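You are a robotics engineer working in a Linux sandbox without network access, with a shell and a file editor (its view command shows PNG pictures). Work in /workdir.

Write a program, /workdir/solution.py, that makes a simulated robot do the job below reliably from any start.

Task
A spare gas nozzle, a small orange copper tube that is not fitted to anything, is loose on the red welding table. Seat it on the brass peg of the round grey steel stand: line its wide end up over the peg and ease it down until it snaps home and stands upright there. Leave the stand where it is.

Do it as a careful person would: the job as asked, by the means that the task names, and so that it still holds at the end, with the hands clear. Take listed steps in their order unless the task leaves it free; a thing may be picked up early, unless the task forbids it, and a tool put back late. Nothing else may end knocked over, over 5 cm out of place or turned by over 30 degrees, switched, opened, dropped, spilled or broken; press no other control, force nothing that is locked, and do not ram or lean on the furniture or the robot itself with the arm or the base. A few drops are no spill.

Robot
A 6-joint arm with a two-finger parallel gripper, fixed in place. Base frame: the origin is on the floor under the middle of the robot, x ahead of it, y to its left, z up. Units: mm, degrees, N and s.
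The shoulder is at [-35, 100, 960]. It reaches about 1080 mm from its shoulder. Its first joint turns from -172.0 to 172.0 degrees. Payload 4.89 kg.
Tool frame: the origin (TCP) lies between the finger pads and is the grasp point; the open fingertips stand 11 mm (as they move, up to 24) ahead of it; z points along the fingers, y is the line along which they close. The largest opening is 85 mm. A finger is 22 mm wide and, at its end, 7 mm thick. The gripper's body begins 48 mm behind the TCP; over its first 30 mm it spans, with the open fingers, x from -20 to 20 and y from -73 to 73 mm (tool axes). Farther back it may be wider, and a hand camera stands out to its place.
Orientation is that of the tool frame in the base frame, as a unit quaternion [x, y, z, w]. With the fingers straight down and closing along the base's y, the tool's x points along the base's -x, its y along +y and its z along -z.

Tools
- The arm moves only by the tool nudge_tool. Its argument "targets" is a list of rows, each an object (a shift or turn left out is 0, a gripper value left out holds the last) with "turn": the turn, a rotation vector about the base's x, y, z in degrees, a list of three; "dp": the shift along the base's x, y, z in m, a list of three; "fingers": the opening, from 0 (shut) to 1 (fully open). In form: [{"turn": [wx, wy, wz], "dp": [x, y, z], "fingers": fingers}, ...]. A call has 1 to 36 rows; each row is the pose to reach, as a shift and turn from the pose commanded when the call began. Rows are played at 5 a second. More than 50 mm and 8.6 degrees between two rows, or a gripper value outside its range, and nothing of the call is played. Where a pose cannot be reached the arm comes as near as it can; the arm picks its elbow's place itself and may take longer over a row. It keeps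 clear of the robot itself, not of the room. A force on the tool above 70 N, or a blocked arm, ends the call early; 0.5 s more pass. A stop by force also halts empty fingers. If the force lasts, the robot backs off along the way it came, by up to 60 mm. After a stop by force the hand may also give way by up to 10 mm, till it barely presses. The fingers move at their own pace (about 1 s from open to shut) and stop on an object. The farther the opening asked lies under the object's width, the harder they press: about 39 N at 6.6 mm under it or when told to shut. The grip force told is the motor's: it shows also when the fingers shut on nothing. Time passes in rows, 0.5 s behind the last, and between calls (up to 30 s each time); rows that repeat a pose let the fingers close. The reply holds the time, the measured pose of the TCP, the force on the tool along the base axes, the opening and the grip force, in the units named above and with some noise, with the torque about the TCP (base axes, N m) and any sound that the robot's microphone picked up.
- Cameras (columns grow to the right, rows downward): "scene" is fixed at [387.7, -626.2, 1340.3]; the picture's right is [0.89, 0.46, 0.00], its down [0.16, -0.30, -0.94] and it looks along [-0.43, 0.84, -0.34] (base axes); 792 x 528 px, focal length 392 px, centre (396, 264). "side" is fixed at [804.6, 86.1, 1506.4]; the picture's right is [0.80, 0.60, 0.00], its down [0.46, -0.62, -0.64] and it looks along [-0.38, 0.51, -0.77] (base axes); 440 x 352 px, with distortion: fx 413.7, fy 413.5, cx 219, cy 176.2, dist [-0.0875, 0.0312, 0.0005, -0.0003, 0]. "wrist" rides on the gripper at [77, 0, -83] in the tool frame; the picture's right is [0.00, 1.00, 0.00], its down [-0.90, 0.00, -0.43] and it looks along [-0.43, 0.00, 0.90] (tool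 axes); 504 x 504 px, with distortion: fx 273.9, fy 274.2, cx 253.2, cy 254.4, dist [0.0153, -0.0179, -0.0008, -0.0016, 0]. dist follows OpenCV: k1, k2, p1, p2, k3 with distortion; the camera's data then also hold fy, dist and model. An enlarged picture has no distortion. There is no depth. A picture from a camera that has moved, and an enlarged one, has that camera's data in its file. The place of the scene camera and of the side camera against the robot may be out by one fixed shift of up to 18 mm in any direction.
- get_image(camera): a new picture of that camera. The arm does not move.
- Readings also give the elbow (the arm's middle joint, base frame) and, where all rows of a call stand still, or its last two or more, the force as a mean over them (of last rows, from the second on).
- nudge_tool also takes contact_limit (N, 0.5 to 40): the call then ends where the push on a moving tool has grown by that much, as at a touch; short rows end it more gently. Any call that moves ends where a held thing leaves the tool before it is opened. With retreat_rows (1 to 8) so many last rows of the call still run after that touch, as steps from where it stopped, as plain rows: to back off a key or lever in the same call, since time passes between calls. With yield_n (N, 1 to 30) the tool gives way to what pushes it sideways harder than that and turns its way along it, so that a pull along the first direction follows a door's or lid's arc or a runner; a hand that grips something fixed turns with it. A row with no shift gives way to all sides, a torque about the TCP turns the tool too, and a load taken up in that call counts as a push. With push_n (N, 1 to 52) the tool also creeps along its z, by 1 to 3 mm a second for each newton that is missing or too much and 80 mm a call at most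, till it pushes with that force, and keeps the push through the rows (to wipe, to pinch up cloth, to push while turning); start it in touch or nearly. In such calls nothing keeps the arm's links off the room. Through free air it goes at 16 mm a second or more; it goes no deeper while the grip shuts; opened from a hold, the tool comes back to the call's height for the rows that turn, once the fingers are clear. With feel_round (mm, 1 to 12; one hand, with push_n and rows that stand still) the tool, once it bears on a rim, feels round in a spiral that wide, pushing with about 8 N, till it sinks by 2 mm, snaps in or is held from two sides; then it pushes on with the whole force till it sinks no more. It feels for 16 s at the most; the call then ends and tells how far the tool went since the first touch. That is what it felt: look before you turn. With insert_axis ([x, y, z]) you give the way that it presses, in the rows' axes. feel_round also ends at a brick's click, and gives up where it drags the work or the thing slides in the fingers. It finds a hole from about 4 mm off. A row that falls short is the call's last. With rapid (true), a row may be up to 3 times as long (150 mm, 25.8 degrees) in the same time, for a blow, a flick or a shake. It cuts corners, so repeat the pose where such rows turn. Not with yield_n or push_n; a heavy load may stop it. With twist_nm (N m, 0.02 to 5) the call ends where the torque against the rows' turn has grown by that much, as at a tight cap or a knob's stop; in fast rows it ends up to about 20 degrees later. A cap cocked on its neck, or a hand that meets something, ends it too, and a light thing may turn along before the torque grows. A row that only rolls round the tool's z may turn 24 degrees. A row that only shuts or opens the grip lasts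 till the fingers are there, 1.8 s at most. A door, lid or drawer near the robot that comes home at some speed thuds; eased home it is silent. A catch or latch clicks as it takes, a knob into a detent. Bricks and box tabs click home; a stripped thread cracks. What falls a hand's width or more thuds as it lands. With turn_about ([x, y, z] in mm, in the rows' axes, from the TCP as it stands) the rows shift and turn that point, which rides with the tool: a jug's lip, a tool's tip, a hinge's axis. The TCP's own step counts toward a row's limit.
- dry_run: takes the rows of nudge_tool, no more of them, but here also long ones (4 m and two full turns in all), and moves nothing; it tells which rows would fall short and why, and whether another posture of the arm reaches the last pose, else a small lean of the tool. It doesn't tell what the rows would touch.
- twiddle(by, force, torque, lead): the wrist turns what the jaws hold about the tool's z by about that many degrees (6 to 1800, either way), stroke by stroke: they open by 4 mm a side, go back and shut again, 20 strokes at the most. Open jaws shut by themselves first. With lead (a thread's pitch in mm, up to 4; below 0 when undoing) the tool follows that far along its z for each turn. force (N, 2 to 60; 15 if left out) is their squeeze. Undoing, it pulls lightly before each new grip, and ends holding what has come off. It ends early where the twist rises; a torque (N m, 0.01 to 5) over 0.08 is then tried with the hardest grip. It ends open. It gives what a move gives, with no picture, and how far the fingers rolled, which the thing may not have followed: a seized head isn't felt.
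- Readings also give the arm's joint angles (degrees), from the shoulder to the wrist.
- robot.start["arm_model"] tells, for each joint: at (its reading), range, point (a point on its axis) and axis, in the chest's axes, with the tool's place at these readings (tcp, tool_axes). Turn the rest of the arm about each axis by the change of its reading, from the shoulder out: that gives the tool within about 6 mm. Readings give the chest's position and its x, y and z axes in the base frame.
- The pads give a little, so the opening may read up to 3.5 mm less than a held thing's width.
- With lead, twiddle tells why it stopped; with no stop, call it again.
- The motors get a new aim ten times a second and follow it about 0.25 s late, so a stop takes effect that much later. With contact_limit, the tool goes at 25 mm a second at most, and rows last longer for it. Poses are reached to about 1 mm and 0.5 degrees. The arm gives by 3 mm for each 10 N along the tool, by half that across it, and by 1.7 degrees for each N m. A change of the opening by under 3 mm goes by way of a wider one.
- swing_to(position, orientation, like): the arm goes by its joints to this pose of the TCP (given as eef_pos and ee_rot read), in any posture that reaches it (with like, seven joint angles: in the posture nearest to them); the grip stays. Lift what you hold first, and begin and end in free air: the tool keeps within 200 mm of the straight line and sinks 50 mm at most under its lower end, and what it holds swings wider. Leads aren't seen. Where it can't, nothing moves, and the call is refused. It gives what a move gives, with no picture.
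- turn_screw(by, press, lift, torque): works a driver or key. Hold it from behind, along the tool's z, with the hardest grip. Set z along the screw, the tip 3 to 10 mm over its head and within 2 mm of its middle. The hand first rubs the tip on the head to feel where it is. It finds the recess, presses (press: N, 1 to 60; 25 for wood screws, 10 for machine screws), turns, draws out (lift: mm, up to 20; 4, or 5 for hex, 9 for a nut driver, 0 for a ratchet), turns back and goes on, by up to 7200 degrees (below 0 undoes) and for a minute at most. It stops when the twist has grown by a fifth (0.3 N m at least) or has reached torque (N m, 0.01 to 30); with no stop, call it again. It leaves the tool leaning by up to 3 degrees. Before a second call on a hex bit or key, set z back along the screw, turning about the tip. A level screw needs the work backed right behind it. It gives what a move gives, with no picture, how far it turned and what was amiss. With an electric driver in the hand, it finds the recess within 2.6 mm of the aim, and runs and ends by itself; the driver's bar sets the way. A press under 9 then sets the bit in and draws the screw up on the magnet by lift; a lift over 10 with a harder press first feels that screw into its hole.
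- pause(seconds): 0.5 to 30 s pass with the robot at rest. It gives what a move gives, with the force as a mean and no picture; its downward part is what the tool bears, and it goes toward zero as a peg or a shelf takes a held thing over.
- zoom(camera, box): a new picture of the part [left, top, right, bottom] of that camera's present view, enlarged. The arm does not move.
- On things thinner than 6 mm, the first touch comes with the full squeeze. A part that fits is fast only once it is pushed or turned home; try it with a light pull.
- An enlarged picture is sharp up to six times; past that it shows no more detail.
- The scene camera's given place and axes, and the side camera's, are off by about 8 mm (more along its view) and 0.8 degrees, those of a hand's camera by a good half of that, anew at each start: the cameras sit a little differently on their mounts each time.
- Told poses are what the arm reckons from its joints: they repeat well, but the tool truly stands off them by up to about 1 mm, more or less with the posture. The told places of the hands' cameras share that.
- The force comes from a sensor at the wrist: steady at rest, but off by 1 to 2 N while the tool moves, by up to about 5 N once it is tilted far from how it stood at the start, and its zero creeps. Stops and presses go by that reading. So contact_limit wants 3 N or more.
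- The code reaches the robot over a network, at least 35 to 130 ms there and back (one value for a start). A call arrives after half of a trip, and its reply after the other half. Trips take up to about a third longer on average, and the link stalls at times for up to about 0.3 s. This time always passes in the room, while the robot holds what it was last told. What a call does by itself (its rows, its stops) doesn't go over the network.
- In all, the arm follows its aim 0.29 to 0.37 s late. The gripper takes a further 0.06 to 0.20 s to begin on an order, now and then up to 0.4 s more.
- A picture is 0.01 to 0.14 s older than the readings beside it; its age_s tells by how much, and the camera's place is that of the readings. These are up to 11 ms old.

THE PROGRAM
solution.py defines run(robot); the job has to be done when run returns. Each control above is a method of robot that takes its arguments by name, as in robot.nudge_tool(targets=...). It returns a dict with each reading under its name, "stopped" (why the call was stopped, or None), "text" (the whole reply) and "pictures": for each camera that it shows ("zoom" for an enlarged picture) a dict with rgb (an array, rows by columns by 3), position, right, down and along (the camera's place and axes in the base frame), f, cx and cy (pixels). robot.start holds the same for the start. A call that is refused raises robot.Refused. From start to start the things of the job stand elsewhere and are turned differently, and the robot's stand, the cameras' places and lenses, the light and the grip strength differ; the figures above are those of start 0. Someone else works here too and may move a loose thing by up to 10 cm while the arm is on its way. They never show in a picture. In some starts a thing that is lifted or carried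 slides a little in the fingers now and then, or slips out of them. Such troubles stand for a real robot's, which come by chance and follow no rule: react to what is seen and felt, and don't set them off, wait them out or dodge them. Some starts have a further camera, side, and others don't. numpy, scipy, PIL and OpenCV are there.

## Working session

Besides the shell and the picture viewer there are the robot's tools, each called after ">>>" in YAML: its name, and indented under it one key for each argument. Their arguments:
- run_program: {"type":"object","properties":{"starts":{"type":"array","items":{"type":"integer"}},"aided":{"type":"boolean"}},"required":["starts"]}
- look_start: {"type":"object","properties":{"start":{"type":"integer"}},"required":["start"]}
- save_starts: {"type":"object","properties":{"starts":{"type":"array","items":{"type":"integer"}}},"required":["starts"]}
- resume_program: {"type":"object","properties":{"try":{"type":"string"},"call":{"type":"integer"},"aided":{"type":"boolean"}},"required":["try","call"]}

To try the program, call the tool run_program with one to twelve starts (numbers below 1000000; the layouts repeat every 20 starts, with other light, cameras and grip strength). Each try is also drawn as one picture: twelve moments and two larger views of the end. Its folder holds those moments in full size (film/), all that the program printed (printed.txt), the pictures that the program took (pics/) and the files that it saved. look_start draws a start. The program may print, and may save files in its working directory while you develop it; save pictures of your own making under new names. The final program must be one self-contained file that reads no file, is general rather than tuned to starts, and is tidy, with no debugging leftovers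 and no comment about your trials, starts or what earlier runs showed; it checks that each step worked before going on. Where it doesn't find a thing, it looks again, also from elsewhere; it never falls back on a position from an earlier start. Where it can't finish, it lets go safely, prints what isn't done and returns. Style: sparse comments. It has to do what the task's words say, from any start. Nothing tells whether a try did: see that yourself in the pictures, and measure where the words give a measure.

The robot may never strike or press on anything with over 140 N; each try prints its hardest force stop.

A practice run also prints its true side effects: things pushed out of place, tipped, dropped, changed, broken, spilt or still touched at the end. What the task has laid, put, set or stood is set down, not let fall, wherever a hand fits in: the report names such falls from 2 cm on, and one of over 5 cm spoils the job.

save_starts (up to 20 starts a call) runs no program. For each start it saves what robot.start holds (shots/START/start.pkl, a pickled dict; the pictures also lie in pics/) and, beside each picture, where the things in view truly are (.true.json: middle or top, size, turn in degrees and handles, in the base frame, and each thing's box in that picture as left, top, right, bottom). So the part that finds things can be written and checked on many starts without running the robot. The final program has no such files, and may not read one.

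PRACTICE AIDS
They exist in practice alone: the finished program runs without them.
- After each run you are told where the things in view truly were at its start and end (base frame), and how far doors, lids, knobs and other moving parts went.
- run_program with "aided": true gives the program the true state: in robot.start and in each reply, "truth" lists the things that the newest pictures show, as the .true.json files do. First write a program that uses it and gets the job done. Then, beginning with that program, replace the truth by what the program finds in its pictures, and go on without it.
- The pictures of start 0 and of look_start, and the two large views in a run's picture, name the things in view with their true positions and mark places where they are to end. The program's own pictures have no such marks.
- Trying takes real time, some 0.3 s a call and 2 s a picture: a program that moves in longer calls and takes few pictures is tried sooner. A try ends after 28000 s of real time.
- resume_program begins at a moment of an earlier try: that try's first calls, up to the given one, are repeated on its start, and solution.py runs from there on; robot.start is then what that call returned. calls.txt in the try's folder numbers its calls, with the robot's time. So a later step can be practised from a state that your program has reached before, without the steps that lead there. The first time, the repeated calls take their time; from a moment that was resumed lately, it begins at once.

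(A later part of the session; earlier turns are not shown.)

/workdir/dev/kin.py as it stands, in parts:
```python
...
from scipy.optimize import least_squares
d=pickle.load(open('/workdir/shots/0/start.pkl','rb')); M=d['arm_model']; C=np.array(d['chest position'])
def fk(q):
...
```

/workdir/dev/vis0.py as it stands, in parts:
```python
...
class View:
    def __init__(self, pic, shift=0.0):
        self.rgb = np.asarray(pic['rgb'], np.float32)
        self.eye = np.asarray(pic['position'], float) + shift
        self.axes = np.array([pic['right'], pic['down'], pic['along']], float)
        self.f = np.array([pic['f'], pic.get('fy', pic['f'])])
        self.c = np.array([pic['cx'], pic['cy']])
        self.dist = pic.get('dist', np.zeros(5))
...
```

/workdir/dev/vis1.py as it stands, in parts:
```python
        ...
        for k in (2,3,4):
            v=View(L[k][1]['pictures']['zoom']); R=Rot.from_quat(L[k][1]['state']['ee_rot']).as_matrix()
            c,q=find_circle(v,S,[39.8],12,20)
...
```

```bash
cd /workdir; cat > dev/src.py <<'EOF'
"""Seat the loose gas nozzle on the brass peg of its stand.

The hand leans outward with its camera on top, which gives the arm its full reach and lets
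the camera look down the bore of the held nozzle at the peg. Units: mm, degrees, N.
"""
import cv2
import numpy as np
from scipy.optimize import least_squares
from scipy.spatial.transform import Rotation

TABLE_HEIGHT = 750.0
DISC_RADIUS, DISC_HEIGHT = 39.8, 23.0
PEG_RADIUS, PEG_HEIGHT = 5.9, 31.0
LENGTH, BODY_RADIUS = 70.0, 10.4
TIP_RADII = (8.3, 6.9)
MOUTH_RADIUS = 9.1

GRIP_HEIGHT = 45.0
SKEW = 14.0  # the hand's heading off the radial; keeps the last joint from its stop
REACH = 1060.0
OPEN = 0.65
UP = np.array([0.0, 0.0, 1.0])
FINGERS_DOWN = Rotation.from_quat([0, 1, 0, 0])


class Trouble(Exception):
    pass


def norm(v):
    return np.linalg.norm(v, axis=-1)


def unit(v):
    return v / norm(v)


def apart(a, b):
    return norm((a - b)[..., :2])


def across(normal):
    first = unit(np.cross([0, 1, 0], normal))
    return np.array([first, np.cross(normal, first)])


def compass(count):
    angles = np.linspace(0, 2 * np.pi, count, endpoint=False)
    return np.stack([np.cos(angles), np.sin(angles)], -1)


def lattice(centre, basis, half, step):
    ticks = np.arange(-half, half + 1) * step
    return centre + ticks[None, :, None] * basis[0] + ticks[:, None, None] * basis[1]


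def facing(heading, lean, roll=0.0):
    """The tool leaning from straight down toward a heading, camera on the upper side."""
    return Rotation.from_euler("ZYX", [heading - 180, lean, roll], degrees=True) * FINGERS_DOWN


# Pictures

class View:
    def __init__(self, picture, shift=0.0):
        self.rgb = np.asarray(picture["rgb"], np.float32)
        self.eye = np.asarray(picture["position"], float) + shift
        self.axes = np.array([picture[key] for key in ("right", "down", "along")], float)
        self.focal = np.array([picture["f"], picture.get("fy", picture["f"])])
        self.centre = np.array([picture["cx"], picture["cy"]])
        self.dist = picture.get("dist", np.zeros(5))
        self.size = np.array(self.rgb.shape[1::-1])

    def project(self, points):
        local = (points - self.eye) @ self.axes.T
        x, y = np.moveaxis(local[..., :2] / np.maximum(local[..., 2:], 1e-3), -1, 0)
        k1, k2, p1, p2, k3 = self.dist
        r2 = np.minimum(x * x + y * y, 3.0)
        gain = 1 + r2 * (k1 + r2 * (k2 + r2 * k3)) + 2 * p1 * y + 2 * p2 * x
        return np.stack([x * gain + p2 * r2, y * gain + p1 * r2], -1) * self.focal + self.centre

    def pixel(self, point):
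        return norm(point - self.eye) / self.focal[0]

    def through(self, points, origin, normal=UP):
        """Where the lines of sight to these points meet a plane."""
        rays = points - self.eye
        return self.eye + rays * ((origin - self.eye) @ normal / (rays @ normal))[..., None]

    def sample(self, points, blur=1.0):
        """The colours at a two-dimensional array of points, and which of them are in view."""
        uv = np.clip(self.project(points), -9, 9999).astype(np.float32)
        image = cv2.GaussianBlur(self.rgb, (0, 0), blur)
        rgb = cv2.remap(image, uv[..., 0], uv[..., 1], cv2.INTER_LINEAR, borderMode=cv2.BORDER_REPLICATE)
        return rgb, ((uv >= 1) & (uv <= self.size - 2)).all(-1)

    def colour(self, centre, radius, normal=UP):
        ring = centre + radius * compass(32) @ across(normal)
        return np.median(self.sample(ring[None])[0][0], axis=0)


def is_red(rgb):
    return (rgb[..., 0] > 1.35 * rgb[..., 1]) & (rgb[..., 0] > 1.2 * rgb[..., 2])


def is_copper(rgb):
    red, green, blue = np.moveaxis(rgb, -1, 0)
    return (red > 2.8 * blue + 8) & (red > 1.7 * green) & (green > 0.85 * blue)


def circle_votes(rgb, seen, radii):
    """For each radius (in cells) and each cell, how much of a circle round it is an edge."""
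    tone = np.log(rgb + 25)
    gx, gy = (cv2.Sobel(tone, cv2.CV_32F, *order, scale=0.125) for order in ((1, 0), (0, 1)))
    xx, xy, yy = ((a * b).sum(-1) * seen for a, b in ((gx, gx), (gx, gy), (gy, gy)))
    rows, columns = seen.shape
    pad = int(max(radii)) + 2
    votes = np.zeros((len(radii), rows, columns), np.float32)
    rays = compass(48)
    for c, s in rays:
        radial = np.maximum(c * c * xx + 2 * c * s * xy + s * s * yy, 0)
        edge = np.maximum(np.sqrt(radial) - 2 * np.sqrt(np.maximum(xx + yy - radial, 0)), 0)
        edge = np.pad(edge / (edge + 0.04), pad)
        for vote, radius in zip(votes, radii):
            i, j = pad + round(radius * s), pad + round(radius * c)
            vote += edge[i:i + rows, j:j + columns]
    return votes / len(rays)


def find_circle(view, guess, radii, reach, depth=0.0, normal=UP, visible=None, share=0.6):
    """The centre of concentric circles of known radii, or None if less than `share` of them shows.

    It is sought within `reach` of the guess in their plane and within `depth` along the line of sight.
    """
    def sample(points, blur):
        rgb, seen = view.sample(points, blur)
        return rgb, seen & visible(points) if visible else seen

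    basis = across(normal)
    pixel = view.pixel(guess)
    step = max(pixel, max(radii) / 45, reach / 90)
    spread = depth / norm(guess - view.eye)
    scales = 1 + np.linspace(-spread, spread, 2 * int(np.ceil(1.5 * spread * max(radii) / step)) + 1)
    half = int((reach + max(radii) * scales[-1]) / step) + 4
    grid = lattice(guess, basis, half, step)
    votes = circle_votes(*sample(grid, max(1.0, 0.9 * step / pixel)), np.outer(scales, radii).ravel() / step)
    votes = votes.reshape(len(scales), len(radii), *grid.shape[:2]).mean(1) * (norm(grid - guess) <= reach)
    k, i, j = np.unravel_index(votes.argmax(), votes.shape)
    fit = np.array([(j - half) * step, (i - half) * step, scales[k]])

    rays, sizes = np.tile(compass(96), (len(radii), 1)), np.repeat(radii, 96)
    tolerance = 0.5 * pixel + 0.006 * max(radii)
    for width in (3 * step, 2 * step):
        ticks = np.linspace(-width, width, 41)
        flat = fit[:2] + rays[:, None] * (sizes[:, None] * fit[2] + ticks)[..., None]
        rgb, seen = sample(guess + flat @ basis, 1.0)
        slope = norm(np.gradient(rgb / (rgb.mean(1, keepdims=True) + 25), ticks / pixel, axis=1))
        peak = slope.argmax(1)
        good = seen.all(1) & (peak > 1) & (peak < len(ticks) - 2) & (slope.max(1) > 0.02)
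        if good.mean() < share:
            return None
        edges = flat[np.arange(len(peak)), peak][good]

        def miss(x):
            return np.append(norm(edges - x[:2]) - sizes[good] * x[2], 0 if depth else 1e3 * (x[2] - 1))

        fit = least_squares(miss, fit, loss="cauchy", f_scale=tolerance).x
    if np.sum(np.abs(miss(fit)) < 2 * tolerance) < share * len(sizes):
        return None
    return view.eye + (guess + fit[:2] @ basis - view.eye) / fit[2]


def table_patch(view, height, step):
    """A top view of what the camera sees of a level plane: points, colours and validity."""
    centre = view.through(view.eye + view.axes[2], height * UP)
    grid = lattice(centre, across(UP), int(1.3 * norm(centre - view.eye) / step), step)
    return (grid, *view.sample(grid, 0.8))


def spot_stands(view, table):
    """Grey discs of the stand's size, the likeliest first."""
    step = 2.0
    grid, rgb, seen = table_patch(view, table + DISC_HEIGHT, step)
    votes = circle_votes(rgb, seen, np.array([0.97, 1.0, 1.03]) * DISC_RADIUS / step).max(0)
    votes *= cv2.blur(is_red(rgb).astype(np.float32), (25, 25)) < 0.35
    peaks = (votes == cv2.dilate(votes, np.ones((25, 25)))) & (votes > 0.25)
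    return grid[peaks][np.argsort(-votes[peaks])][:3]


def spot_nozzles(view, table):
    """The middles of copper patches of about the nozzle's size, the likeliest first."""
    step = 1.5
    grid, rgb, seen = table_patch(view, table + LENGTH / 2, step)
    mask = cv2.morphologyEx((is_copper(rgb) & seen).astype(np.uint8), cv2.MORPH_CLOSE, np.ones((5, 5)))
    mask = cv2.morphologyEx(mask, cv2.MORPH_OPEN, np.ones((3, 3)))
    count, labels, stats, _ = cv2.connectedComponentsWithStats(mask)
    areas = stats[:, cv2.CC_STAT_AREA] * step ** 2
    order = sorted((k for k in range(1, count) if 80 < areas[k] < 3000), key=lambda k: abs(np.log(areas[k] / 1100)))
    return [grid[labels == k].mean(0) for k in order[:4]]


def find_stand(view, guess, reach):
    """The middle of the disc's top, if the peg stands on it."""
    disc = find_circle(view, guess, [DISC_RADIUS], reach, depth=25, share=0.55)
    if disc is None or find_circle(view, disc + PEG_HEIGHT * UP, [PEG_RADIUS], 3, share=0.4) is None:
        return None
    return disc


def find_tip(view, guess, reach, depth, axis=UP):
    """The middle of the copper rim at the nozzle's narrow end."""
    tip = find_circle(view, guess, TIP_RADII, reach, depth, axis)
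    if tip is None:
        return None
    red, _, blue = view.colour(tip, np.mean(TIP_RADII), axis)
    return tip if red > 1.2 * blue else None


def find_mouth(view, tip, axis):
    """The middle of the wide end, as seen through the bore."""
    def in_bore(points):
        return norm(view.through(points, tip, axis) - tip) < TIP_RADII[1] - 0.3

    guess = tip - LENGTH * axis
    mouth = find_circle(view, guess, [MOUTH_RADIUS], 14, normal=axis, visible=in_bore, share=0.28)
    return None if mouth is None else tip + LENGTH * unit(mouth - tip)


def find_peg(view, tip, mouth, guess):
    """The middle of the peg's top, as seen through the bore."""
    axis = unit(tip - mouth)

    def in_bore(points):
        return ((norm(view.through(points, tip, axis) - tip) < TIP_RADII[1] - 0.3)
                & (norm(view.through(points, mouth, axis) - mouth) < MOUTH_RADIUS - 0.3))

    return find_circle(view, guess, [PEG_RADIUS], 6, visible=in_bore, share=0.4)


# The arm

class Arm:
    def __init__(self, robot):
        self.robot = robot
        self.state = robot.start
        self.heard = ""
        self.hub = (np.add(robot.start["chest position"], robot.start["arm_model"]["point"][0])) * [1, 1, 0]
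        camera = View(robot.start["pictures"]["wrist"])
        self.camera = robot.start["pictures"]["wrist"]
        self.mount = self.rot.inv().apply(camera.eye - self.pos)
        self.mount_axes = self.rot.inv().apply(camera.axes)
        self.mount_error = np.zeros(3)

    @property
    def pos(self):
        return np.array(self.state["eef_pos"], float)

    @property
    def rot(self):
        return Rotation.from_quat(self.state["ee_rot"])

    @property
    def holding(self):
        return self.state["grip_force"] > 5 and 14 < self.state["gripper_width"] < 26

    def polar(self, point):
        x, y, z = point - self.hub
        return np.array([np.hypot(x, y), np.degrees(np.arctan2(y, x)), z])

    def place(self, radius, bearing, height):
        return self.hub + [radius * np.cos(np.radians(bearing)), radius * np.sin(np.radians(bearing)), height]

    def angles(self, pos, rot):
        """Heading, lean and roll, with the heading's seam at the last joint's stop."""
        heading, lean, roll = (rot * FINGERS_DOWN.inv()).as_euler("ZYX", degrees=True)
        seam = self.polar(pos)[1] - 12
        return np.array([seam + (heading + 180 - seam) % 360, lean, roll])

    def play(self, rows, **options):
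        self.state = self.robot.nudge_tool(targets=rows, **options)
        self.heard += str(self.state.get("heard", ""))
        return not self.state["stopped"]

    def move(self, pos, rot=None, step=35.0, **options):
        """Go to a pose, along an arc round the robot; False if the arm was stopped on the way."""
        rot = self.rot if rot is None else rot
        first = np.append(self.polar(self.pos), self.angles(self.pos, self.rot))
        change = np.append(self.polar(pos), self.angles(pos, rot)) - first
        way = norm(np.array([change[0], np.radians(change[1]) * max(first[0], first[0] + change[0]), change[2]]))
        count = int(max(way / step, norm(change[3:]) / 6.5)) + 1
        poses = [first + change * t for t in np.append(np.arange(1, count + 1) / count, 1)]
        for begin in range(0, len(poses), 36):
            rows = [{"dp": ((self.place(*pose[:3]) - self.pos) / 1000).tolist(),
                     "turn": (facing(*pose[3:]) * self.rot.inv()).as_rotvec(degrees=True).tolist()}
                    for pose in poses[begin:begin + 36]]
            if not self.play(rows, **options):
                return False
        return True

    def reach(self, pos, rot=None, within=3.0, **options):
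        """Move, and correct until the pose is reached."""
        rot = self.rot if rot is None else rot
        for _ in range(3):
            if not self.move(pos, rot, **options):
                return False
            if norm(self.pos - pos) < within:
                break
        return norm(self.pos - pos) < max(within, 3.0)

    def rise(self, height):
        if self.pos[2] < height:
            self.move(np.append(self.pos[:2], height), step=15)

    def fingers(self, opening):
        self.play([{"fingers": opening}] * 3)

    def look(self):
        picture = self.robot.get_image(camera="wrist")["pictures"]["wrist"]
        return View(picture, self.rot.apply(self.mount_error))

    def zoom(self, point, radius):
        """An enlarged wrist picture of the surroundings of a point."""
        right, down, along = self.rot.apply(self.mount_axes)
        eye = self.pos + self.rot.apply(self.mount + self.mount_error)
        whole = View(dict(self.camera, position=eye, right=right, down=down, along=along))
        half = int(np.clip(1.25 * radius / whole.pixel(point), 42, whole.size.min() // 2))
        u, v = (int(c) for c in np.clip(whole.project(point), half, whole.size - half))
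        reply = self.robot.zoom(camera="wrist", box=[u - half, v - half, u + half, v + half])
        return View(reply["pictures"]["zoom"], self.rot.apply(self.mount_error))


# The job

class Job:
    def __init__(self, robot):
        self.robot = robot
        self.arm = Arm(robot)
        self.table = TABLE_HEIGHT
        self.lean = 43.0
        self.stand = None
        self.nozzle = None

    @property
    def peg(self):
        return self.stand + PEG_HEIGHT * UP

    def attitude(self, point, skew=SKEW, lean=None):
        return facing(self.arm.polar(point)[1] + skew, self.lean if lean is None else lean)

    def hover(self, point, height):
        self.arm.rise(min(height, self.table + 130))
        return self.arm.reach(np.append(point[:2], height), self.attitude(point))

    def table_bearings(self):
        """Bearings that cover the red table's reachable part, as the fixed cameras show it."""
        bearings = np.arange(-150, 151, 5)
        ground = np.array([[self.arm.place(r, b, self.table) for r in range(450, int(REACH), 20)] for b in bearings])
        red = np.zeros(ground.shape[:2], bool)
        for picture in self.robot.start["pictures"].values():
            rgb, seen = View(picture).sample(ground)
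            red |= is_red(rgb) & seen
        area = red.sum(1)
        if area.max() < 5:
            return self.arm.polar(self.arm.pos)[1] + np.array([0, -35, 35])
        low, high = bearings[area >= 0.25 * area.max()][[0, -1]]
        cover = np.linspace(low, high, 2 * int(np.ceil((high - low + 1) / 35)) + 1)[1::2]
        return sorted(cover, key=lambda b: abs(b - self.arm.polar(self.arm.pos)[1]))

    def viewpoints(self, near):
        if near is not None:
            radius, bearing, _ = self.arm.polar(near)
            yield self.arm.place(max(radius - 170, 480), bearing, self.table + 160)
            yield self.arm.place(max(radius - 250, 480), bearing + 6, self.table + 250)
        for radius, height, offset in ((550, 250, 0), (700, 250, 15), (480, 320, -15)):
            for bearing in self.table_bearings():
                yield self.arm.place(radius, bearing + offset, self.table + height)

    def search(self, name, spot, confirm, near=None):
        for point in self.viewpoints(near):
            self.hover(point, point[2])
            for guess in spot(self.arm.look(), self.table):
                if self.arm.polar(guess)[0] < REACH + 30:
                    found = confirm(guess)
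                    if found is not None:
                        return found
        raise Trouble(f"the {name} was not found within reach")

    def locate_stand(self):
        def confirm(guess):
            return find_stand(self.arm.zoom(guess, DISC_RADIUS + 25), guess, 10)

        self.stand = self.search("stand", spot_stands, confirm, self.stand)

    def calibrate(self):
        """Sight the stand from three sides; that gives its place and the camera's true mount."""
        arm = self.arm
        equations, sightings = [np.hstack([np.zeros((3, 3)), 0.02 * np.eye(3)])], [np.zeros(3)]
        for skew, lean in ((6, 43), (38, 43), (SKEW, 60)):
            rot = self.attitude(self.stand, skew, lean)
            arm.move(self.stand + rot.apply(85 * unit(arm.mount)), rot)
            disc = find_stand(arm.zoom(self.stand, DISC_RADIUS + 15), self.stand, 25)
            if disc is None:
                return False
            equations.append(np.hstack([np.eye(3), -arm.rot.as_matrix()]))
            sightings.append(disc)
        equations, sightings = np.vstack(equations), np.concatenate(sightings)
        fit = np.linalg.lstsq(equations, sightings, rcond=None)[0]
        if np.abs(equations @ fit - sightings).max() > 1.2 or norm(fit[3:]) > 20:
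            return False
        self.stand, arm.mount_error = fit[:3], fit[3:]
        self.table = self.stand[2] - DISC_HEIGHT
        x, _, z = arm.mount + arm.mount_error
        self.lean = np.clip(np.degrees(np.arctan2(x, -z)), 39, 49)
        return True

    def sight_tip(self, guess, reach, depth=12):
        return find_tip(self.arm.zoom(guess, TIP_RADII[0] + reach), guess, reach, depth)

    def locate_nozzle(self):
        def confirm(guess):
            guess = np.append(guess[:2], self.table + LENGTH + 15)
            return self.sight_tip(guess, 30, 30) if self.hover(guess, self.table + 160) else None

        near = self.stand if self.nozzle is None else self.nozzle
        self.nozzle = self.search("nozzle", spot_nozzles, confirm, near)

    def grasp(self):
        """Come down round the upright nozzle, checking on the way that it is still there."""
        arm = self.arm
        arm.fingers(OPEN)
        rot = self.attitude(self.nozzle)
        for height, options in ((32, {}), (GRIP_HEIGHT - LENGTH, {"step": 8, "contact_limit": 6})):
            if not arm.reach(self.nozzle + height * UP, rot, **options):
                return False
            tip = self.sight_tip(self.nozzle, 12)
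            if tip is None:
                return False
            self.nozzle = tip
        arm.reach(self.nozzle + (GRIP_HEIGHT - LENGTH) * UP, rot, within=0.7, step=3)
        arm.fingers(0.34)
        arm.fingers(0.0)
        self.held = arm.rot.inv().apply([self.nozzle - arm.pos, self.nozzle - LENGTH * UP - arm.pos])
        return arm.holding

    def ends(self):
        return self.arm.pos + self.arm.rot.apply(self.held)

    def sight_held(self):
        """Measure how the nozzle sits in the fingers; gives the picture, or None."""
        arm = self.arm
        tip, mouth = self.ends()
        view = arm.zoom(tip, 14)
        for reach in (10, 2):
            tip = find_tip(view, tip, reach, 2 * reach, unit(tip - mouth)) if arm.holding else None
            mouth = None if tip is None else find_mouth(view, tip, unit(tip - mouth))
            if mouth is None:
                return None
        self.held = arm.rot.inv().apply([tip - arm.pos, mouth - arm.pos])
        return view

    def bring(self, target, rot=None, **options):
        """Put the held nozzle's mouth at a point, with its axis upright."""
        rot = self.arm.rot if rot is None else rot
        axis = rot.apply(unit(self.held[0] - self.held[1]))
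        tilt = np.cross(axis, UP)
        if norm(tilt) > np.radians(1.5):
            rot = Rotation.from_rotvec(unit(tilt) * np.arccos(axis[2])) * rot
        return self.arm.reach(target - rot.apply(self.held[1]), rot, **options)

    def line_up(self):
        """Carry the nozzle to just over the peg and centre it there by sight."""
        arm = self.arm
        for _ in range(3):
            self.nozzle = self.ends()[0]
            self.bring(np.append(self.ends()[1][:2], self.peg[2] + 20), step=12)
            if self.sight_held() is None:
                return False
            self.bring(self.peg + 20 * UP, self.attitude(self.stand), step=20)
            for gap in (5, 5, 5, 5):
                self.nozzle = self.ends()[0]
                view = self.sight_held()
                if view is None:
                    return False
                tip, mouth = self.ends()
                peg = find_peg(view, tip, mouth, self.peg)
                if peg is None:
                    break
                self.stand = peg - PEG_HEIGHT * UP
                if apart(mouth, peg) < 0.5 and mouth[2] - peg[2] < gap + 3:
                    return True
                self.bring(peg + gap * UP, within=0.4, step=6)
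            else:
                return True
            self.locate_stand()
        return False

    def sunk(self):
        return self.peg[2] - self.ends()[1][2]

    def lower(self, distance, limit):
        count = int(np.ceil(distance / 2))
        rows = [{"dp": [0, 0, -distance * (k + 1) / count / 1000]} for k in range(count)]
        return self.arm.play(rows, contact_limit=limit)

    def enter(self):
        self.lower(10 - self.sunk(), 4)
        return self.arm.holding and self.sunk() > 6

    def press(self):
        self.arm.heard = ""
        for limit in (12, 20, 30):
            self.lower(max(PEG_HEIGHT - self.sunk(), 0) + limit, limit)
            if self.arm.heard or not self.arm.holding:
                break

    def release(self):
        arm = self.arm
        arm.fingers(OPEN)
        arm.move(arm.pos + 60 * UP, step=10)

    def seated(self):
        self.hover(self.stand, self.stand[2] + LENGTH + 50)
        view = self.arm.zoom(self.stand, DISC_RADIUS + 15)
        disc = find_circle(view, self.stand, [DISC_RADIUS], 15, depth=8)
        tip = self.sight_tip(self.stand + LENGTH * UP, 15, 20)
        if disc is None or tip is None:
            return False
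        self.stand, self.nozzle = disc, tip
        return apart(tip, disc) < 2 and abs(tip[2] - disc[2] - LENGTH) < 2

    def do(self):
        arm = self.arm
        for _ in range(4):
            self.locate_stand()
            if self.calibrate():
                break
        else:
            raise Trouble("the stand could not be measured")
        for _ in range(6):
            self.locate_nozzle()
            if not self.grasp():
                self.release()
                continue
            if self.line_up() and self.enter():
                self.press()
                self.release()
                if self.seated():
                    return
            else:
                raise Trouble("lost")
        raise Trouble("too many failed attempts")


def run(robot):
    job = Job(robot)
    try:
        job.do()
        job.arm.rise(job.table + 250)
        print("The nozzle is seated on the peg.")
    except (Trouble, robot.Refused) as trouble:
        print(f"Not done, the nozzle is not seated: {trouble}")
EOF
cat > dev/trace.py <<'EOF'


def _trace():
    import functools
    np.set_printoptions(precision=1, suppress=True, linewidth=200)
    G = globals()
    def show(v):
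        if isinstance(v, View): return 'view'
        if isinstance(v, (list, tuple)): return '[' + ' '.join(show(x) for x in v) + ']'
        if isinstance(v, Rotation): return 'R'
        return str(v).replace('\n', '')
    def wrap(owner, name, extra=None):
        f = G[name] if owner is None else getattr(owner, name)
        @functools.wraps(f)
        def g(*a, **k):
            r = f(*a, **k)
            print(f'{name}->{show(r)}', extra(*a, **k) if extra else '')
            return r
        if owner is None: G[name] = g
        else: setattr(owner, name, g)
    for n in ('spot_stands', 'spot_nozzles', 'find_peg', 'find_lying'):
        if n in G: wrap(None, n)
    X = dict(calibrate=lambda s: (s.stand, s.arm.mount_error, round(s.lean, 1)),
             sight_held=lambda s: (show(s.held), 'mouth', s.ends()[1], 'tilt', round(float(np.degrees(np.arccos(unit(s.ends()[0] - s.ends()[1])[2]))), 1)),
             grasp=lambda s: (s.arm.state['gripper_width'], s.arm.state['grip_force'], show(getattr(s, 'held', None))),
             enter=lambda s: (round(s.sunk(), 1), s.arm.state['wrist_force']), press=lambda s: (round(s.sunk(), 1), s.arm.heard, s.arm.state['wrist_force']),
             seated=lambda s: (s.nozzle - s.stand))
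    for n in ('calibrate', 'sight_tip', 'grasp', 'sight_held', 'line_up', 'enter', 'press', 'seated', 'set_down', 'stand_up', 'free_spots', 'grasp_lying'):
        if hasattr(Job, n): wrap(Job, n, X.get(n))
    play = Arm.play
    def p(self, rows, **k):
        r = play(self, rows, **k)
        odd = [l for l in self.state['text'].split('\n') if l.split(':')[0] not in ('clock', 'eef_pos', 'ee_rot', 'wrist_force', 'mean force', 'wrist_torque', 'gripper_width', 'grip_force', 'joint angles', 'elbow', 'chest position', 'chest axes', "joints allow a turn about the tool's z of")]
        if odd or not r: print('  !', self.state['clock'], self.pos, self.state['gripper_width'], self.state['stopped'], odd)
        return r
    Arm.play = p
_trace()
EOF
cat > dev/build.sh <<'EOF'
cd /workdir; cat dev/src.py dev/trace.py $1 > solution.py; python3 -c "import solution"
EOF
sh dev/build.sh
cat > dev/t_survey.py <<'EOF'
import sys,pickle,json,time; sys.path.insert(0,'dev')
from src import *
np.set_printoptions(precision=0,suppress=True,linewidth=200)
for i in range(20):
    L=pickle.load(open(f'runs/00{5 if i<10 else 6}_start{i}/log.pkl','rb'))
    S=np.array(json.load(open(f'shots/{i}/pics/000_scene.true.json'))['things'][0]['centre'])
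    for k in (0,1):
        v=View(L[k][1]['pictures']['wrist'])
        print(i,k,'stand',[(s-S)[:2] for s in spot_stands(v,750)],'noz',[n[:2] for n in spot_nozzles(v,750)])
EOF
time python3 dev/t_survey.py | sed 's/array//g'
```

```text
0 0 stand [([-9.,  3.]), ([ -51., -517.]), ([363.,  25.])] noz [([733., 529.])]
0 1 stand [([-7., -2.]), ([-113., -248.]), ([-467.,  -60.])] noz [([736., 530.])]
1 0 stand [([ -1., -10.]), ([-213., -266.]), ([ -11., -590.])] noz [([772., 551.])]
1 1 stand [([-1., -5.]), ([-369.,  141.]), ([-407., -129.])] noz [([771., 560.])]
2 0 stand [([1., 1.]), ([ -21., -505.]), ([-231., -173.])] noz [([812., 528.])]
2 1 stand [([1., 1.]), ([-357.,  199.]), ([ -91., -233.])] noz [([813., 532.])]
3 0 stand [([7., 8.]), ([-229., -224.]), ([-341., -208.])] noz [([749., 173.])]
3 1 stand [([17.,  1.]), ([-15.,  -9.]), ([-545.,  -95.])] noz [([325., 933.]), ([334., 896.])]
4 0 stand [([557., -63.]), ([ -93., -269.]), ([ 173., -547.])] noz [([741., 534.])]
4 1 stand [([-3., -0.]), ([-157.,   26.]), ([-223., -126.])] noz [([747., 531.])]
5 0 stand [([  -2., -681.]), ([ 428., -145.]), ([-124., -341.])] noz [([738., 535.])]
5 1 stand [([-2.,  8.]), ([-284.,  -58.]), ([ -68., -418.])] noz [([740., 535.])]
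6 0 stand [([-2., -4.]), ([-14., -32.]), ([-182., -676.])] noz [([739., 455.])]
6 1 stand [([-7., -3.]), ([-241.,  245.]), ([-591., -225.])] noz [([734., 458.])]
7 0 stand [([ 178., -857.]), ([ 574., -287.]), ([ 212., -769.])] noz [([710., 575.])]
7 1 stand [([-0.,  7.]), ([-136., -189.]), ([-192., -341.])] noz [([708., 565.])]
8 0 stand [([3., 4.]), ([ -67., -482.]), ([327.,  58.])] noz [([743., 532.])]
8 1 stand [([-0.,  6.]), ([-386.,  144.]), ([-472.,  -22.])] noz [([737., 536.])]
9 0 stand [([5., 8.]), ([ -5., -20.]), ([ -81., -706.])] noz [([746., 533.])]
9 1 stand [([4., 7.]), ([-398.,  -65.]), ([-424.,  -39.])] noz [([746., 535.])]
10 0 stand [([-1., -7.]), ([-183., -455.]), ([-379., -135.])] noz [([736., 174.])]
10 1 stand [([ 0., -3.]), ([-34.,  -5.]), ([-572.,    1.])] noz [([328., 910.])]
11 0 stand [([4., 6.]), ([  -8., -582.]), ([ -76., -596.])] noz [([782., 501.])]
11 1 stand [([-1.,  6.]), ([-319.,   28.]), ([ -83., -212.])] noz [([772., 501.])]
12 0 stand [([ 420., -153.]), ([  62., -643.]), ([-180., -375.])] noz [([753., 532.])]
12 1 stand [([12.,  8.]), ([ -34., -332.]), ([-386., -232.])] noz [([752., 534.])]
13 0 stand [([7., 6.]), ([ -9., -26.]), ([-221., -668.])] noz [([818., 533.])]
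13 1 stand [([11.,  5.]), ([-569.,   61.]), ([-593., -163.])] noz [([821., 532.])]
14 0 stand [([-7.,  1.]), ([ -35., -489.]), ([-233., -179.])] noz [([734., 462.])]
14 1 stand [([-10.,   3.]), ([-112.,  423.]), ([-114., -227.])] noz [([727., 463.])]
15 0 stand [([ 2., -8.]), ([  38., -540.]), ([-154., -234.])] noz [([806., 515.])]
15 1 stand [([-3., -3.]), ([-307.,  155.]), ([   5., -143.])] noz [([799., 525.])]
16 0 stand [([-3., 17.]), ([ -9., -15.]), ([-175., -313.])] noz [([596., 473.])]
16 1 stand [([-4.,  4.]), ([-262.,  298.]), ([-236.,  274.])] noz [([595., 461.])]
17 0 stand [([  0., -10.]), ([-164., -346.]), ([-118., -662.])] noz [([673., 524.])]
17 1 stand [([ 5., -7.]), ([-27., -23.]), ([-545., -189.])] noz [([673., 523.])]
18 0 stand [([-9.,  3.]), ([  51., -535.]), ([477., -21.])] noz [([732., 535.])]
18 1 stand [([-12.,   1.]), ([ -28., -275.]), ([-234.,   65.])] noz [([723., 530.])]
19 0 stand [([-1.,  6.]), ([  9., -24.]), ([ 109., -520.])] noz [([707., 502.])]
19 1 stand [([-1.,  5.]), ([  41., -237.]), ([-213.,   97.])] noz [([702., 500.])]
real	0m6.653s
user	0m6.320s
sys	0m0.655s
```

```bash
cd /workdir; cat > dev/t2.py <<'EOF'
import sys,pickle,json,time; sys.path.insert(0,'dev')
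from src import *
np.set_printoptions(precision=2,suppress=True,linewidth=200)
for i in range(20):
    L=pickle.load(open(f'runs/00{5 if i<10 else 6}_start{i}/log.pkl','rb'))
    S=np.array(json.load(open(f'shots/{i}/pics/000_scene.true.json'))['things'][0]['centre'])
    o=''
    for k in (0,1):
        view=View(L[k][1]['pictures']['wrist'])
        step = 2.0
        grid, rgb, seen = table_patch(view, 773, step)
        votes = circle_votes(rgb, seen, np.array([0.97, 1.0, 1.03]) * DISC_RADIUS / step).max(0)
        votes *= cv2.blur(is_red(rgb).astype(np.float32), (25, 25)) < 0.35
        d=apart(grid,S)
        o+=f' | true {votes[d<20].max():.2f} false {votes[d>60].max():.2f} px {view.project(S).round()}'
    print(i,o)
EOF
python3 dev/t2.py
```

```text
0  | true 0.74 false 0.44 px [ 96. 175.] | true 0.64 false 0.38 px [378. 203.]
1  | true 0.72 false 0.37 px [ 52. 163.] | true 0.73 false 0.38 px [340. 170.]
2  | true 0.75 false 0.38 px [ 89. 182.] | true 0.61 false 0.38 px [368. 208.]
3  | true 0.69 false 0.34 px [104. 129.] | true 0.77 false 0.37 px [401. 163.]
4  | true 0.00 false 0.33 px [-51. 244.] | true 0.79 false 0.35 px [230. 207.]
5  | true 0.20 false 0.34 px [-17. 148.] | true 0.73 false 0.35 px [281. 125.]
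6  | true 0.48 false 0.36 px [73. 60.] | true 0.71 false 0.36 px [388.  78.]Traceback (most recent call last):
  File "/workdir/dev/t2.py", line 15, in <module>
    o+=f' | true {votes[d<20].max():.2f} false {votes[d>60].max():.2f} px {view.project(S).round()}'
                  ~~~~~~~~~~~~~~~^^
    return umr_maximum(a, axis, None, out, keepdims, initial, where)
ValueError: zero-size array to reduction operation maximum which has no identity
```

```bash
cd /workdir; sed -i 's/(votes > 0.25)/(votes > 0.4)/' dev/src.py; sh dev/build.sh
```

```text
(no output)
```

>>> run_program:
  starts: [20,23,26,33]

```text
start 20: the program ran to its end; ended at 151 s after 115 calls; force stops 0; side effects: nozzle stand/cap is still touched; picture: runs/007_start20/film.png
truly, at the start (base frame, mm): nozzle stand middle [648.0, 496.0, 777.0], turned -4.0 degrees
truly, at the end (base frame, mm): nozzle stand middle [647.0, 498.0, 777.0], turned -4.0 degrees; new gas nozzle middle [648.0, 495.0, 863.0], turned -47.0 degrees
48.6 497.1 836.4] 19.5 stopped in row 17: the force on the tool changed by as much as was asked; the commanded pose now lies on the row's line, as far along as the tool got ['heard: snap', "stopped in row 17: the force on the tool changed by as much as was asked; the commanded pose now lies on the row's line, as far along as the tool got"]
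press->None (np.float64(34.7), 'snap', [0.0, 1.5, 2.4])
sight_tip->[648.4 497.1 837.9] 
seated->False [ 0.2  1.1 64.2]
spot_nozzles->[[670.  515.3 785.5]] 
sight_tip->[647.7 496.1 837.6] 
sight_tip->[648.5 497.4 839. ] 
sight_tip->[648.6 498.  841. ] 
grasp->True (20.5, 28.8, '[[ 17.2  -0.5 -17.5] [-31.8  -0.2  32.5]]')
  ! 103.1 [648.7 498.5 869.8] 20.5 None ['heard: pop']
sight_held->view ('[[ 16.8  -0.8 -17.8] [-32.8  -0.   31.6]]', 'mouth', array([647.7, 497.6, 824.3]), 'tilt', 0.9)
sight_held->view ('[[ 16.9  -0.8 -17.8] [-32.7  -0.   31.6]]', 'mouth', array([648.5, 495.4, 825.2]), 'tilt', 1.3)
find_peg->[647.9 497.  804.7] 
sight_held->view ('[[ 17.   -0.7 -17.7] [-32.6   0.   31.7]]', 'mouth', array([647.6, 496.7, 810. ]), 'tilt', 1.3)
find_peg->[648.  497.2 804.7] 
sight_held->view ('[[ 17.2  -0.8 -17.8] [-32.4  -0.1  31.6]]', 'mouth', array([647.8, 496.4, 810.2]), 'tilt', 1.3)
find_peg->[648.  497.2 804.7] 
sight_held->view ('[[ 17.1  -0.8 -17.7] [-32.5  -0.1  31.6]]', 'mouth', array([647.9, 497.5, 809.3]), 'tilt', 1.3)
find_peg->[648.1 497.1 804.7] 
line_up->True 
enter->True (np.float64(9.4), [-0.9, 1.4, 0.8])
  ! 120.9 [648.8 498.2 816.2] 20.5 stopped in row 17: the force on the tool changed by as much as was asked; the commanded pose now lies on the row's line, as far along as the tool got ['heard: snap', "stopped in row 17: the force on the tool changed by as much as was asked; the commanded pose now lies on the row's line, as far along as the tool got"]
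press->None (np.float64(33.8), 'snap', [-0.6, 0.9, 2.2])
sight_tip->[647.9 497.4 837.8] 
seated->False [ 0.2  1.1 64.1]
spot_nozzles->[[669.1 515.7 785.5]] 
sight_tip->[647.2 496.7 837.7] 
sight_tip->[647.9 497.9 839.4] 
sight_tip->[648.1 498.4 840.9] 
grasp->True (20.5, 28.6, '[[ 16.4   0.  -16.5] [-32.4  -0.1  33.7]]')
  ! 149.6 [648.  498.8 871.4] 17.7 None ['heard: pop']
sight_held->view ('[[ -4.7  -0.3   2.1] [-53.2   0.1  52.5]]', 'mouth', array([647.3, 497.6, 796.7]), 'tilt', 0.5)
sight_held->None ('[[ -4.7  -0.3   2.1] [-53.2   0.1  52.5]]', 'mouth', array([648.3, 495.8, 824.4]), 'tilt', 0.5)
line_up->False 
Not done, the nozzle is not seated: lost

start 23: the program ran to its end; ended at 300 s after 224 calls; force stops 0; side effects: none; picture: runs/007_start23/film.png
truly, at the start (base frame, mm): nozzle stand middle [716.0, 538.0, 777.0], turned -61.0 degrees
truly, at the end (base frame, mm): nozzle stand middle [711.0, 545.0, 777.0], turned -61.0 degrees; new gas nozzle middle [711.0, 544.0, 808.0], turned -19.0 degrees; welded test plate middle [547.0, 681.0, 774.0], turned -7.0 degrees; thick test plate middle [531.0, 668.0, 762.0], turned -42.0 degrees; thin test plate middle [530.0, 675.0, 769.0], turned -50.0 degrees; steel base plate middle [430.0, 725.0, 754.0], turned -45.0 degrees; tacked steel tee middle [410.0, 795.0, 786.0], turned -45.0 degrees
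truly, parts that move: torch trigger slides from 0 (shut) to 5 (open) mm: -0 at the start, -0 to -0 on the way, -0 at the end
ht_tip->[710.9 542.7 837.2] 
sight_tip->[712.  543.3 838.4] 
sight_tip->[712.3 543.3 840.3] 
grasp->True (19.6, 40.5, '[[ 16.7  -0.2 -18.7] [-30.3  -0.4  33.1]]')
  ! 239.3 [712.8 543.  869.3] 19.6 None ['heard: pop']
sight_held->view ('[[ 17.   -1.5 -18.4] [-30.3  -1.8  33.3]]', 'mouth', array([711.4, 544. , 824.3]), 'tilt', 0.3)
sight_held->view ('[[ 17.2  -1.3 -18.5] [-30.   -1.4  33.2]]', 'mouth', array([711.5, 544.1, 824.2]), 'tilt', 0.3)
find_peg->[711.2 544.3 804.2] 
sight_held->view ('[[ 16.8  -0.9 -18.7] [-30.4  -1.   32.9]]', 'mouth', array([711.4, 544.6, 809.3]), 'tilt', 0.2)
find_peg->[711.4 544.2 804.2] 
line_up->True 
enter->True (np.float64(9.3), [0.0, -1.8, 0.4])
  ! 251.2 [712.9 544.1 815.2] 19.6 stopped in row 16: the force on the tool changed by as much as was asked; the commanded pose now lies on the row's line, as far along as the tool got ['heard: snap', "stopped in row 16: the force on the tool changed by as much as was asked; the commanded pose now lies on the row's line, as far along as the tool got"]
press->None (np.float64(33.8), 'snap', [0.4, -1.2, 1.3])
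sight_tip->[711.2 544.6 837.2] 
seated->False [ 0.5  0.1 64. ]
spot_nozzles->[[733.8 564.1 785.2]] 
sight_tip->None 
spot_nozzles->[[735.9 558.2 785.2] [324.4 906.1 785.2]] 
sight_tip->[710.3 544.2 836.9] 
sight_tip->[711.4 544.6 838.3] 
sight_tip->[711.7 545.1 840. ] 
grasp->True (19.6, 40.8, '[[ 16.5  -0.7 -18.3] [-30.6  -1.1  33.5]]')
  ! 283.1 [712.  545.  869.8] 19.6 None ['heard: pop']
sight_held->view ('[[ 16.9  -0.8 -18.9] [-30.3  -1.3  32.8]]', 'mouth', array([710.9, 545.3, 825.1]), 'tilt', 0.3)
sight_held->view ('[[ 16.9  -1.  -18.8] [-30.3  -1.4  32.9]]', 'mouth', array([710.8, 544.8, 823.9]), 'tilt', 0.4)
find_peg->[710.5 546.1 804.2] 
sight_held->view ('[[ 16.8  -1.  -19. ] [-30.4  -1.4  32.7]]', 'mouth', array([710.5, 546. , 809.5]), 'tilt', 0.4)
find_peg->[710.4 546.2 804.2] 
line_up->True 
enter->True (np.float64(10.3), [0.2, -1.7, 0.3])
  ! 293.1 [711.7 545.7 815.2] 19.6 stopped in row 17: the force on the tool changed by as much as was asked; the commanded pose now lies on the row's line, as far along as the tool got ['heard: snap', "stopped in row 17: the force on the tool changed by as much as was asked; the commanded pose now lies on the row's line, as far along as the tool got"]
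press->None (np.float64(33.7), 'snap', [0.6, -1.4, 1.9])
sight_tip->[710.2 545.7 837.4] 
seated->False [ 0.5 -0.  64. ]
Not done, the nozzle is not seated: too many failed attempts

start 26: the program ran to its end; ended at 371 s after 261 calls; force stops 0; side effects: none; picture: runs/007_start26/film.png
truly, at the start (base frame, mm): nozzle stand middle [794.0, 673.0, 777.0], turned 153.0 degrees
truly, at the end (base frame, mm): nozzle stand middle [787.0, 680.0, 777.0], turned 152.0 degrees; new gas nozzle middle [787.0, 680.0, 808.0], turned -37.0 degrees; welded test plate middle [546.0, 964.0, 774.0], turned -7.0 degrees; thick test plate middle [531.0, 951.0, 762.0], turned -42.0 degrees; thin test plate middle [530.0, 958.0, 769.0], turned -50.0 degrees
 -0.9  33.8]]', 'mouth', array([787. , 678.1, 808. ]), 'tilt', 0.2)
find_peg->[786.4 678.2 803. ] 
sight_held->view ('[[ 16.9  -1.4 -18.7] [-29.5  -1.   33.7]]', 'mouth', array([786. , 678.7, 807.7]), 'tilt', 0.2)
find_peg->[786.3 678.3 803. ] 
line_up->True 
enter->True (np.float64(10.3), [-0.8, 0.4, 0.1])
  ! 296.9 [787.3 677.8 813.8] 20.9 stopped in row 17: the force on the tool changed by as much as was asked; the commanded pose now lies on the row's line, as far along as the tool got ['heard: snap', "stopped in row 17: the force on the tool changed by as much as was asked; the commanded pose now lies on the row's line, as far along as the tool got"]
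press->None (np.float64(34.0), 'snap', [-0.7, 0.8, 1.9])
sight_tip->[786.8 678.4 835.7] 
seated->False [-0.2 -0.1 63.8]
spot_nozzles->[[809.  699.1 783.9]] 
sight_tip->None 
spot_nozzles->[[814.6 692.8 783.9]] 
sight_tip->None 
spot_nozzles->[[816.7 705.6 783.9]] 
sight_tip->None 
spot_nozzles->[[789.9 688.8 783.9]] 
sight_tip->[786.5 677.8 835.1] 
sight_tip->[786.4 678.5 836.6] 
sight_tip->[786.1 678.5 838.5] 
grasp->True (20.9, 44.0, '[[ 15.7  -0.5 -18.7] [-30.4  -0.5  33.9]]')
  ! 345.0 [786.1 678.8 868. ] 20.9 None ['heard: pop']
sight_held->view ('[[ 16.3  -1.3 -18.8] [-30.   -1.   33.7]]', 'mouth', array([785.2, 679.2, 822.9]), 'tilt', 0.3)
sight_held->view ('[[ 16.8  -1.1 -19. ] [-29.4  -0.7  33.6]]', 'mouth', array([787.4, 678.4, 822.7]), 'tilt', 0.3)
find_peg->[785.9 679.6 802.9] 
sight_held->view ('[[ 16.4  -1.3 -18.8] [-29.8  -1.   33.8]]', 'mouth', array([786.5, 679.7, 807. ]), 'tilt', 0.3)
find_peg->[785.5 679.6 802.9] 
sight_held->view ('[[ 16.3  -1.4 -18.9] [-29.9  -1.   33.8]]', 'mouth', array([785.6, 680.1, 807.7]), 'tilt', 0.3)
find_peg->[785.6 679.5 802.9] 
sight_held->view ('[[ 16.5  -1.3 -18.7] [-29.7  -0.9  33.9]]', 'mouth', array([785.2, 679.4, 807.4]), 'tilt', 0.3)
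find_peg->[785.6 679.7 802.9] 
line_up->True 
enter->True (np.float64(9.9), [-0.2, 0.4, 0.3])
  ! 364.5 [786.5 679.1 813.8] 20.9 stopped in row 17: the force on the tool changed by as much as was asked; the commanded pose now lies on the row's line, as far along as the tool got ['heard: snap', "stopped in row 17: the force on the tool changed by as much as was asked; the commanded pose now lies on the row's line, as far along as the tool got"]
press->None (np.float64(34.1), 'snap', [-0.1, 1.2, 1.8])
sight_tip->[785.7 679.3 835.7] 
seated->False [-0.2  0.1 63.7]
Not done, the nozzle is not seated: too many failed attempts

start 33: the program ran to its end; ended at 296 s after 231 calls; force stops 0; side effects: none; picture: runs/007_start33/film.png
truly, at the start (base frame, mm): nozzle stand middle [845.0, 640.0, 777.0], turned 142.0 degrees
truly, at the end (base frame, mm): nozzle stand middle [849.0, 639.0, 777.0], turned 142.0 degrees; new gas nozzle middle [849.0, 639.0, 808.0], turned -42.0 degrees
.8, 824. ]), 'tilt', 0.8)
find_peg->[845.1 638.6 804.7] 
sight_held->view ('[[ 16.5   0.5 -19.1] [-28.9   0.3  34.2]]', 'mouth', array([844.6, 639.2, 810.6]), 'tilt', 0.8)
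find_peg->[845.1 638.7 804.7] 
sight_held->view ('[[ 16.6   0.6 -19.1] [-28.8   0.5  34.2]]', 'mouth', array([844.7, 639.4, 809.3]), 'tilt', 0.7)
find_peg->[845.  638.7 804.7] 
sight_held->view ('[[ 16.9   0.4 -18.9] [-28.5   0.3  34.4]]', 'mouth', array([844.8, 638.9, 809.6]), 'tilt', 0.8)
find_peg->[845.1 638.9 804.7] 
line_up->True 
enter->True (np.float64(9.7), [-4.1, -3.7, 0.1])
  ! 244.8 [844.3 638.3 815.4] 20.8 stopped in row 17: the force on the tool changed by as much as was asked; the commanded pose now lies on the row's line, as far along as the tool got ['heard: snap', "stopped in row 17: the force on the tool changed by as much as was asked; the commanded pose now lies on the row's line, as far along as the tool got"]
press->None (np.float64(34.0), 'snap', [-3.9, -2.7, 1.1])
sight_tip->[845.  638.4 837.6] 
seated->False [-0.5 -0.6 64.5]
spot_nozzles->[[867.2 657.6 785.7]] 
sight_tip->None 
spot_nozzles->[[867.6 648.5 785.7]] 
sight_tip->[844.  638.  836.6] 
sight_tip->[844.8 638.6 838.6] 
sight_tip->[844.6 638.1 840.4] 
grasp->True (20.8, 20.9, '[[ 16.1   0.2 -18.6] [-29.7  -0.1  34.4]]')
  ! 274.7 [844.8 638.  869. ] 20.8 None ['heard: pop']
sight_held->view ('[[ 16.6   0.5 -18.9] [-28.7   0.1  34.4]]', 'mouth', array([845.6, 638.4, 824.2]), 'tilt', 0.5)
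sight_held->view ('[[ 16.2   0.4 -18.9] [-29.1   0.2  34.5]]', 'mouth', array([845.1, 639.4, 823.6]), 'tilt', 0.3)
find_peg->[846.2 638.4 804. ] 
sight_held->view ('[[ 16.4   0.1 -18.6] [-28.9  -0.1  34.8]]', 'mouth', array([846.5, 639.2, 808.7]), 'tilt', 0.9)
find_peg->[846.2 638.7 804. ] 
sight_held->view ('[[ 16.5   0.5 -18.6] [-28.9   0.4  34.7]]', 'mouth', array([846.5, 638.1, 809.4]), 'tilt', 0.8)
find_peg->[846.2 638.5 804. ] 
line_up->True 
enter->True (np.float64(10.5), [-3.9, -3.1, 0.3])
  ! 289.0 [845.5 637.9 815.7] 20.8 stopped in row 17: the force on the tool changed by as much as was asked; the commanded pose now lies on the row's line, as far along as the tool got ['heard: snap', "stopped in row 17: the force on the tool changed by as much as was asked; the commanded pose now lies on the row's line, as far along as the tool got"]
press->None (np.float64(33.4), 'snap', [-4.0, -3.2, 2.6])
sight_tip->[846.1 637.8 837.3] 
seated->False [-0.3 -0.8 63.7]
Not done, the nozzle is not seated: too many failed attempts
```

```bash
cd /workdir; python3 - <<'EOF'
s=open('dev/src.py').read()
s=s.replace("TIP_RADII = (8.3, 6.9)","TIP_RADII = (8.0, 6.66)").replace("MOUTH_RADIUS = 9.1","MOUTH_RADIUS = 9.0")
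s=s.replace('''        self.held = arm.rot.inv().apply([self.nozzle - arm.pos''','''        self.home = self.nozzle - LENGTH * UP
        self.held = arm.rot.inv().apply([self.nozzle - arm.pos''')
s=s.replace('''            if self.line_up() and self.enter():
                self.press()
                self.release()
                if self.seated():
                    return
            else:
                raise Trouble("lost")
''','''            if self.sunk() > 3 and apart(self.nozzle, self.peg) < 4 or self.line_up() and self.enter():
                self.press()
                self.release()
                if self.seated():
                    return
            else:
                arm.look()
                raise Trouble("lost")
''')
open('dev/src.py','w').write(s)
s=open('dev/trace.py').read()
s=s.replace("    G = globals()\n","    G = globals()\n    import builtins\n    def print(*a):\n        with open('trace.txt', 'a') as f: builtins.print(*a, file=f)\n")
s=s.replace("self.state['stopped'], odd)","'STOP' if not r else '', [o[:110] for o in odd if 'force on the tool changed' not in o])")
open('dev/trace.py','w').write(s)
EOF
sh dev/build.sh
```

```text
(no output)
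```

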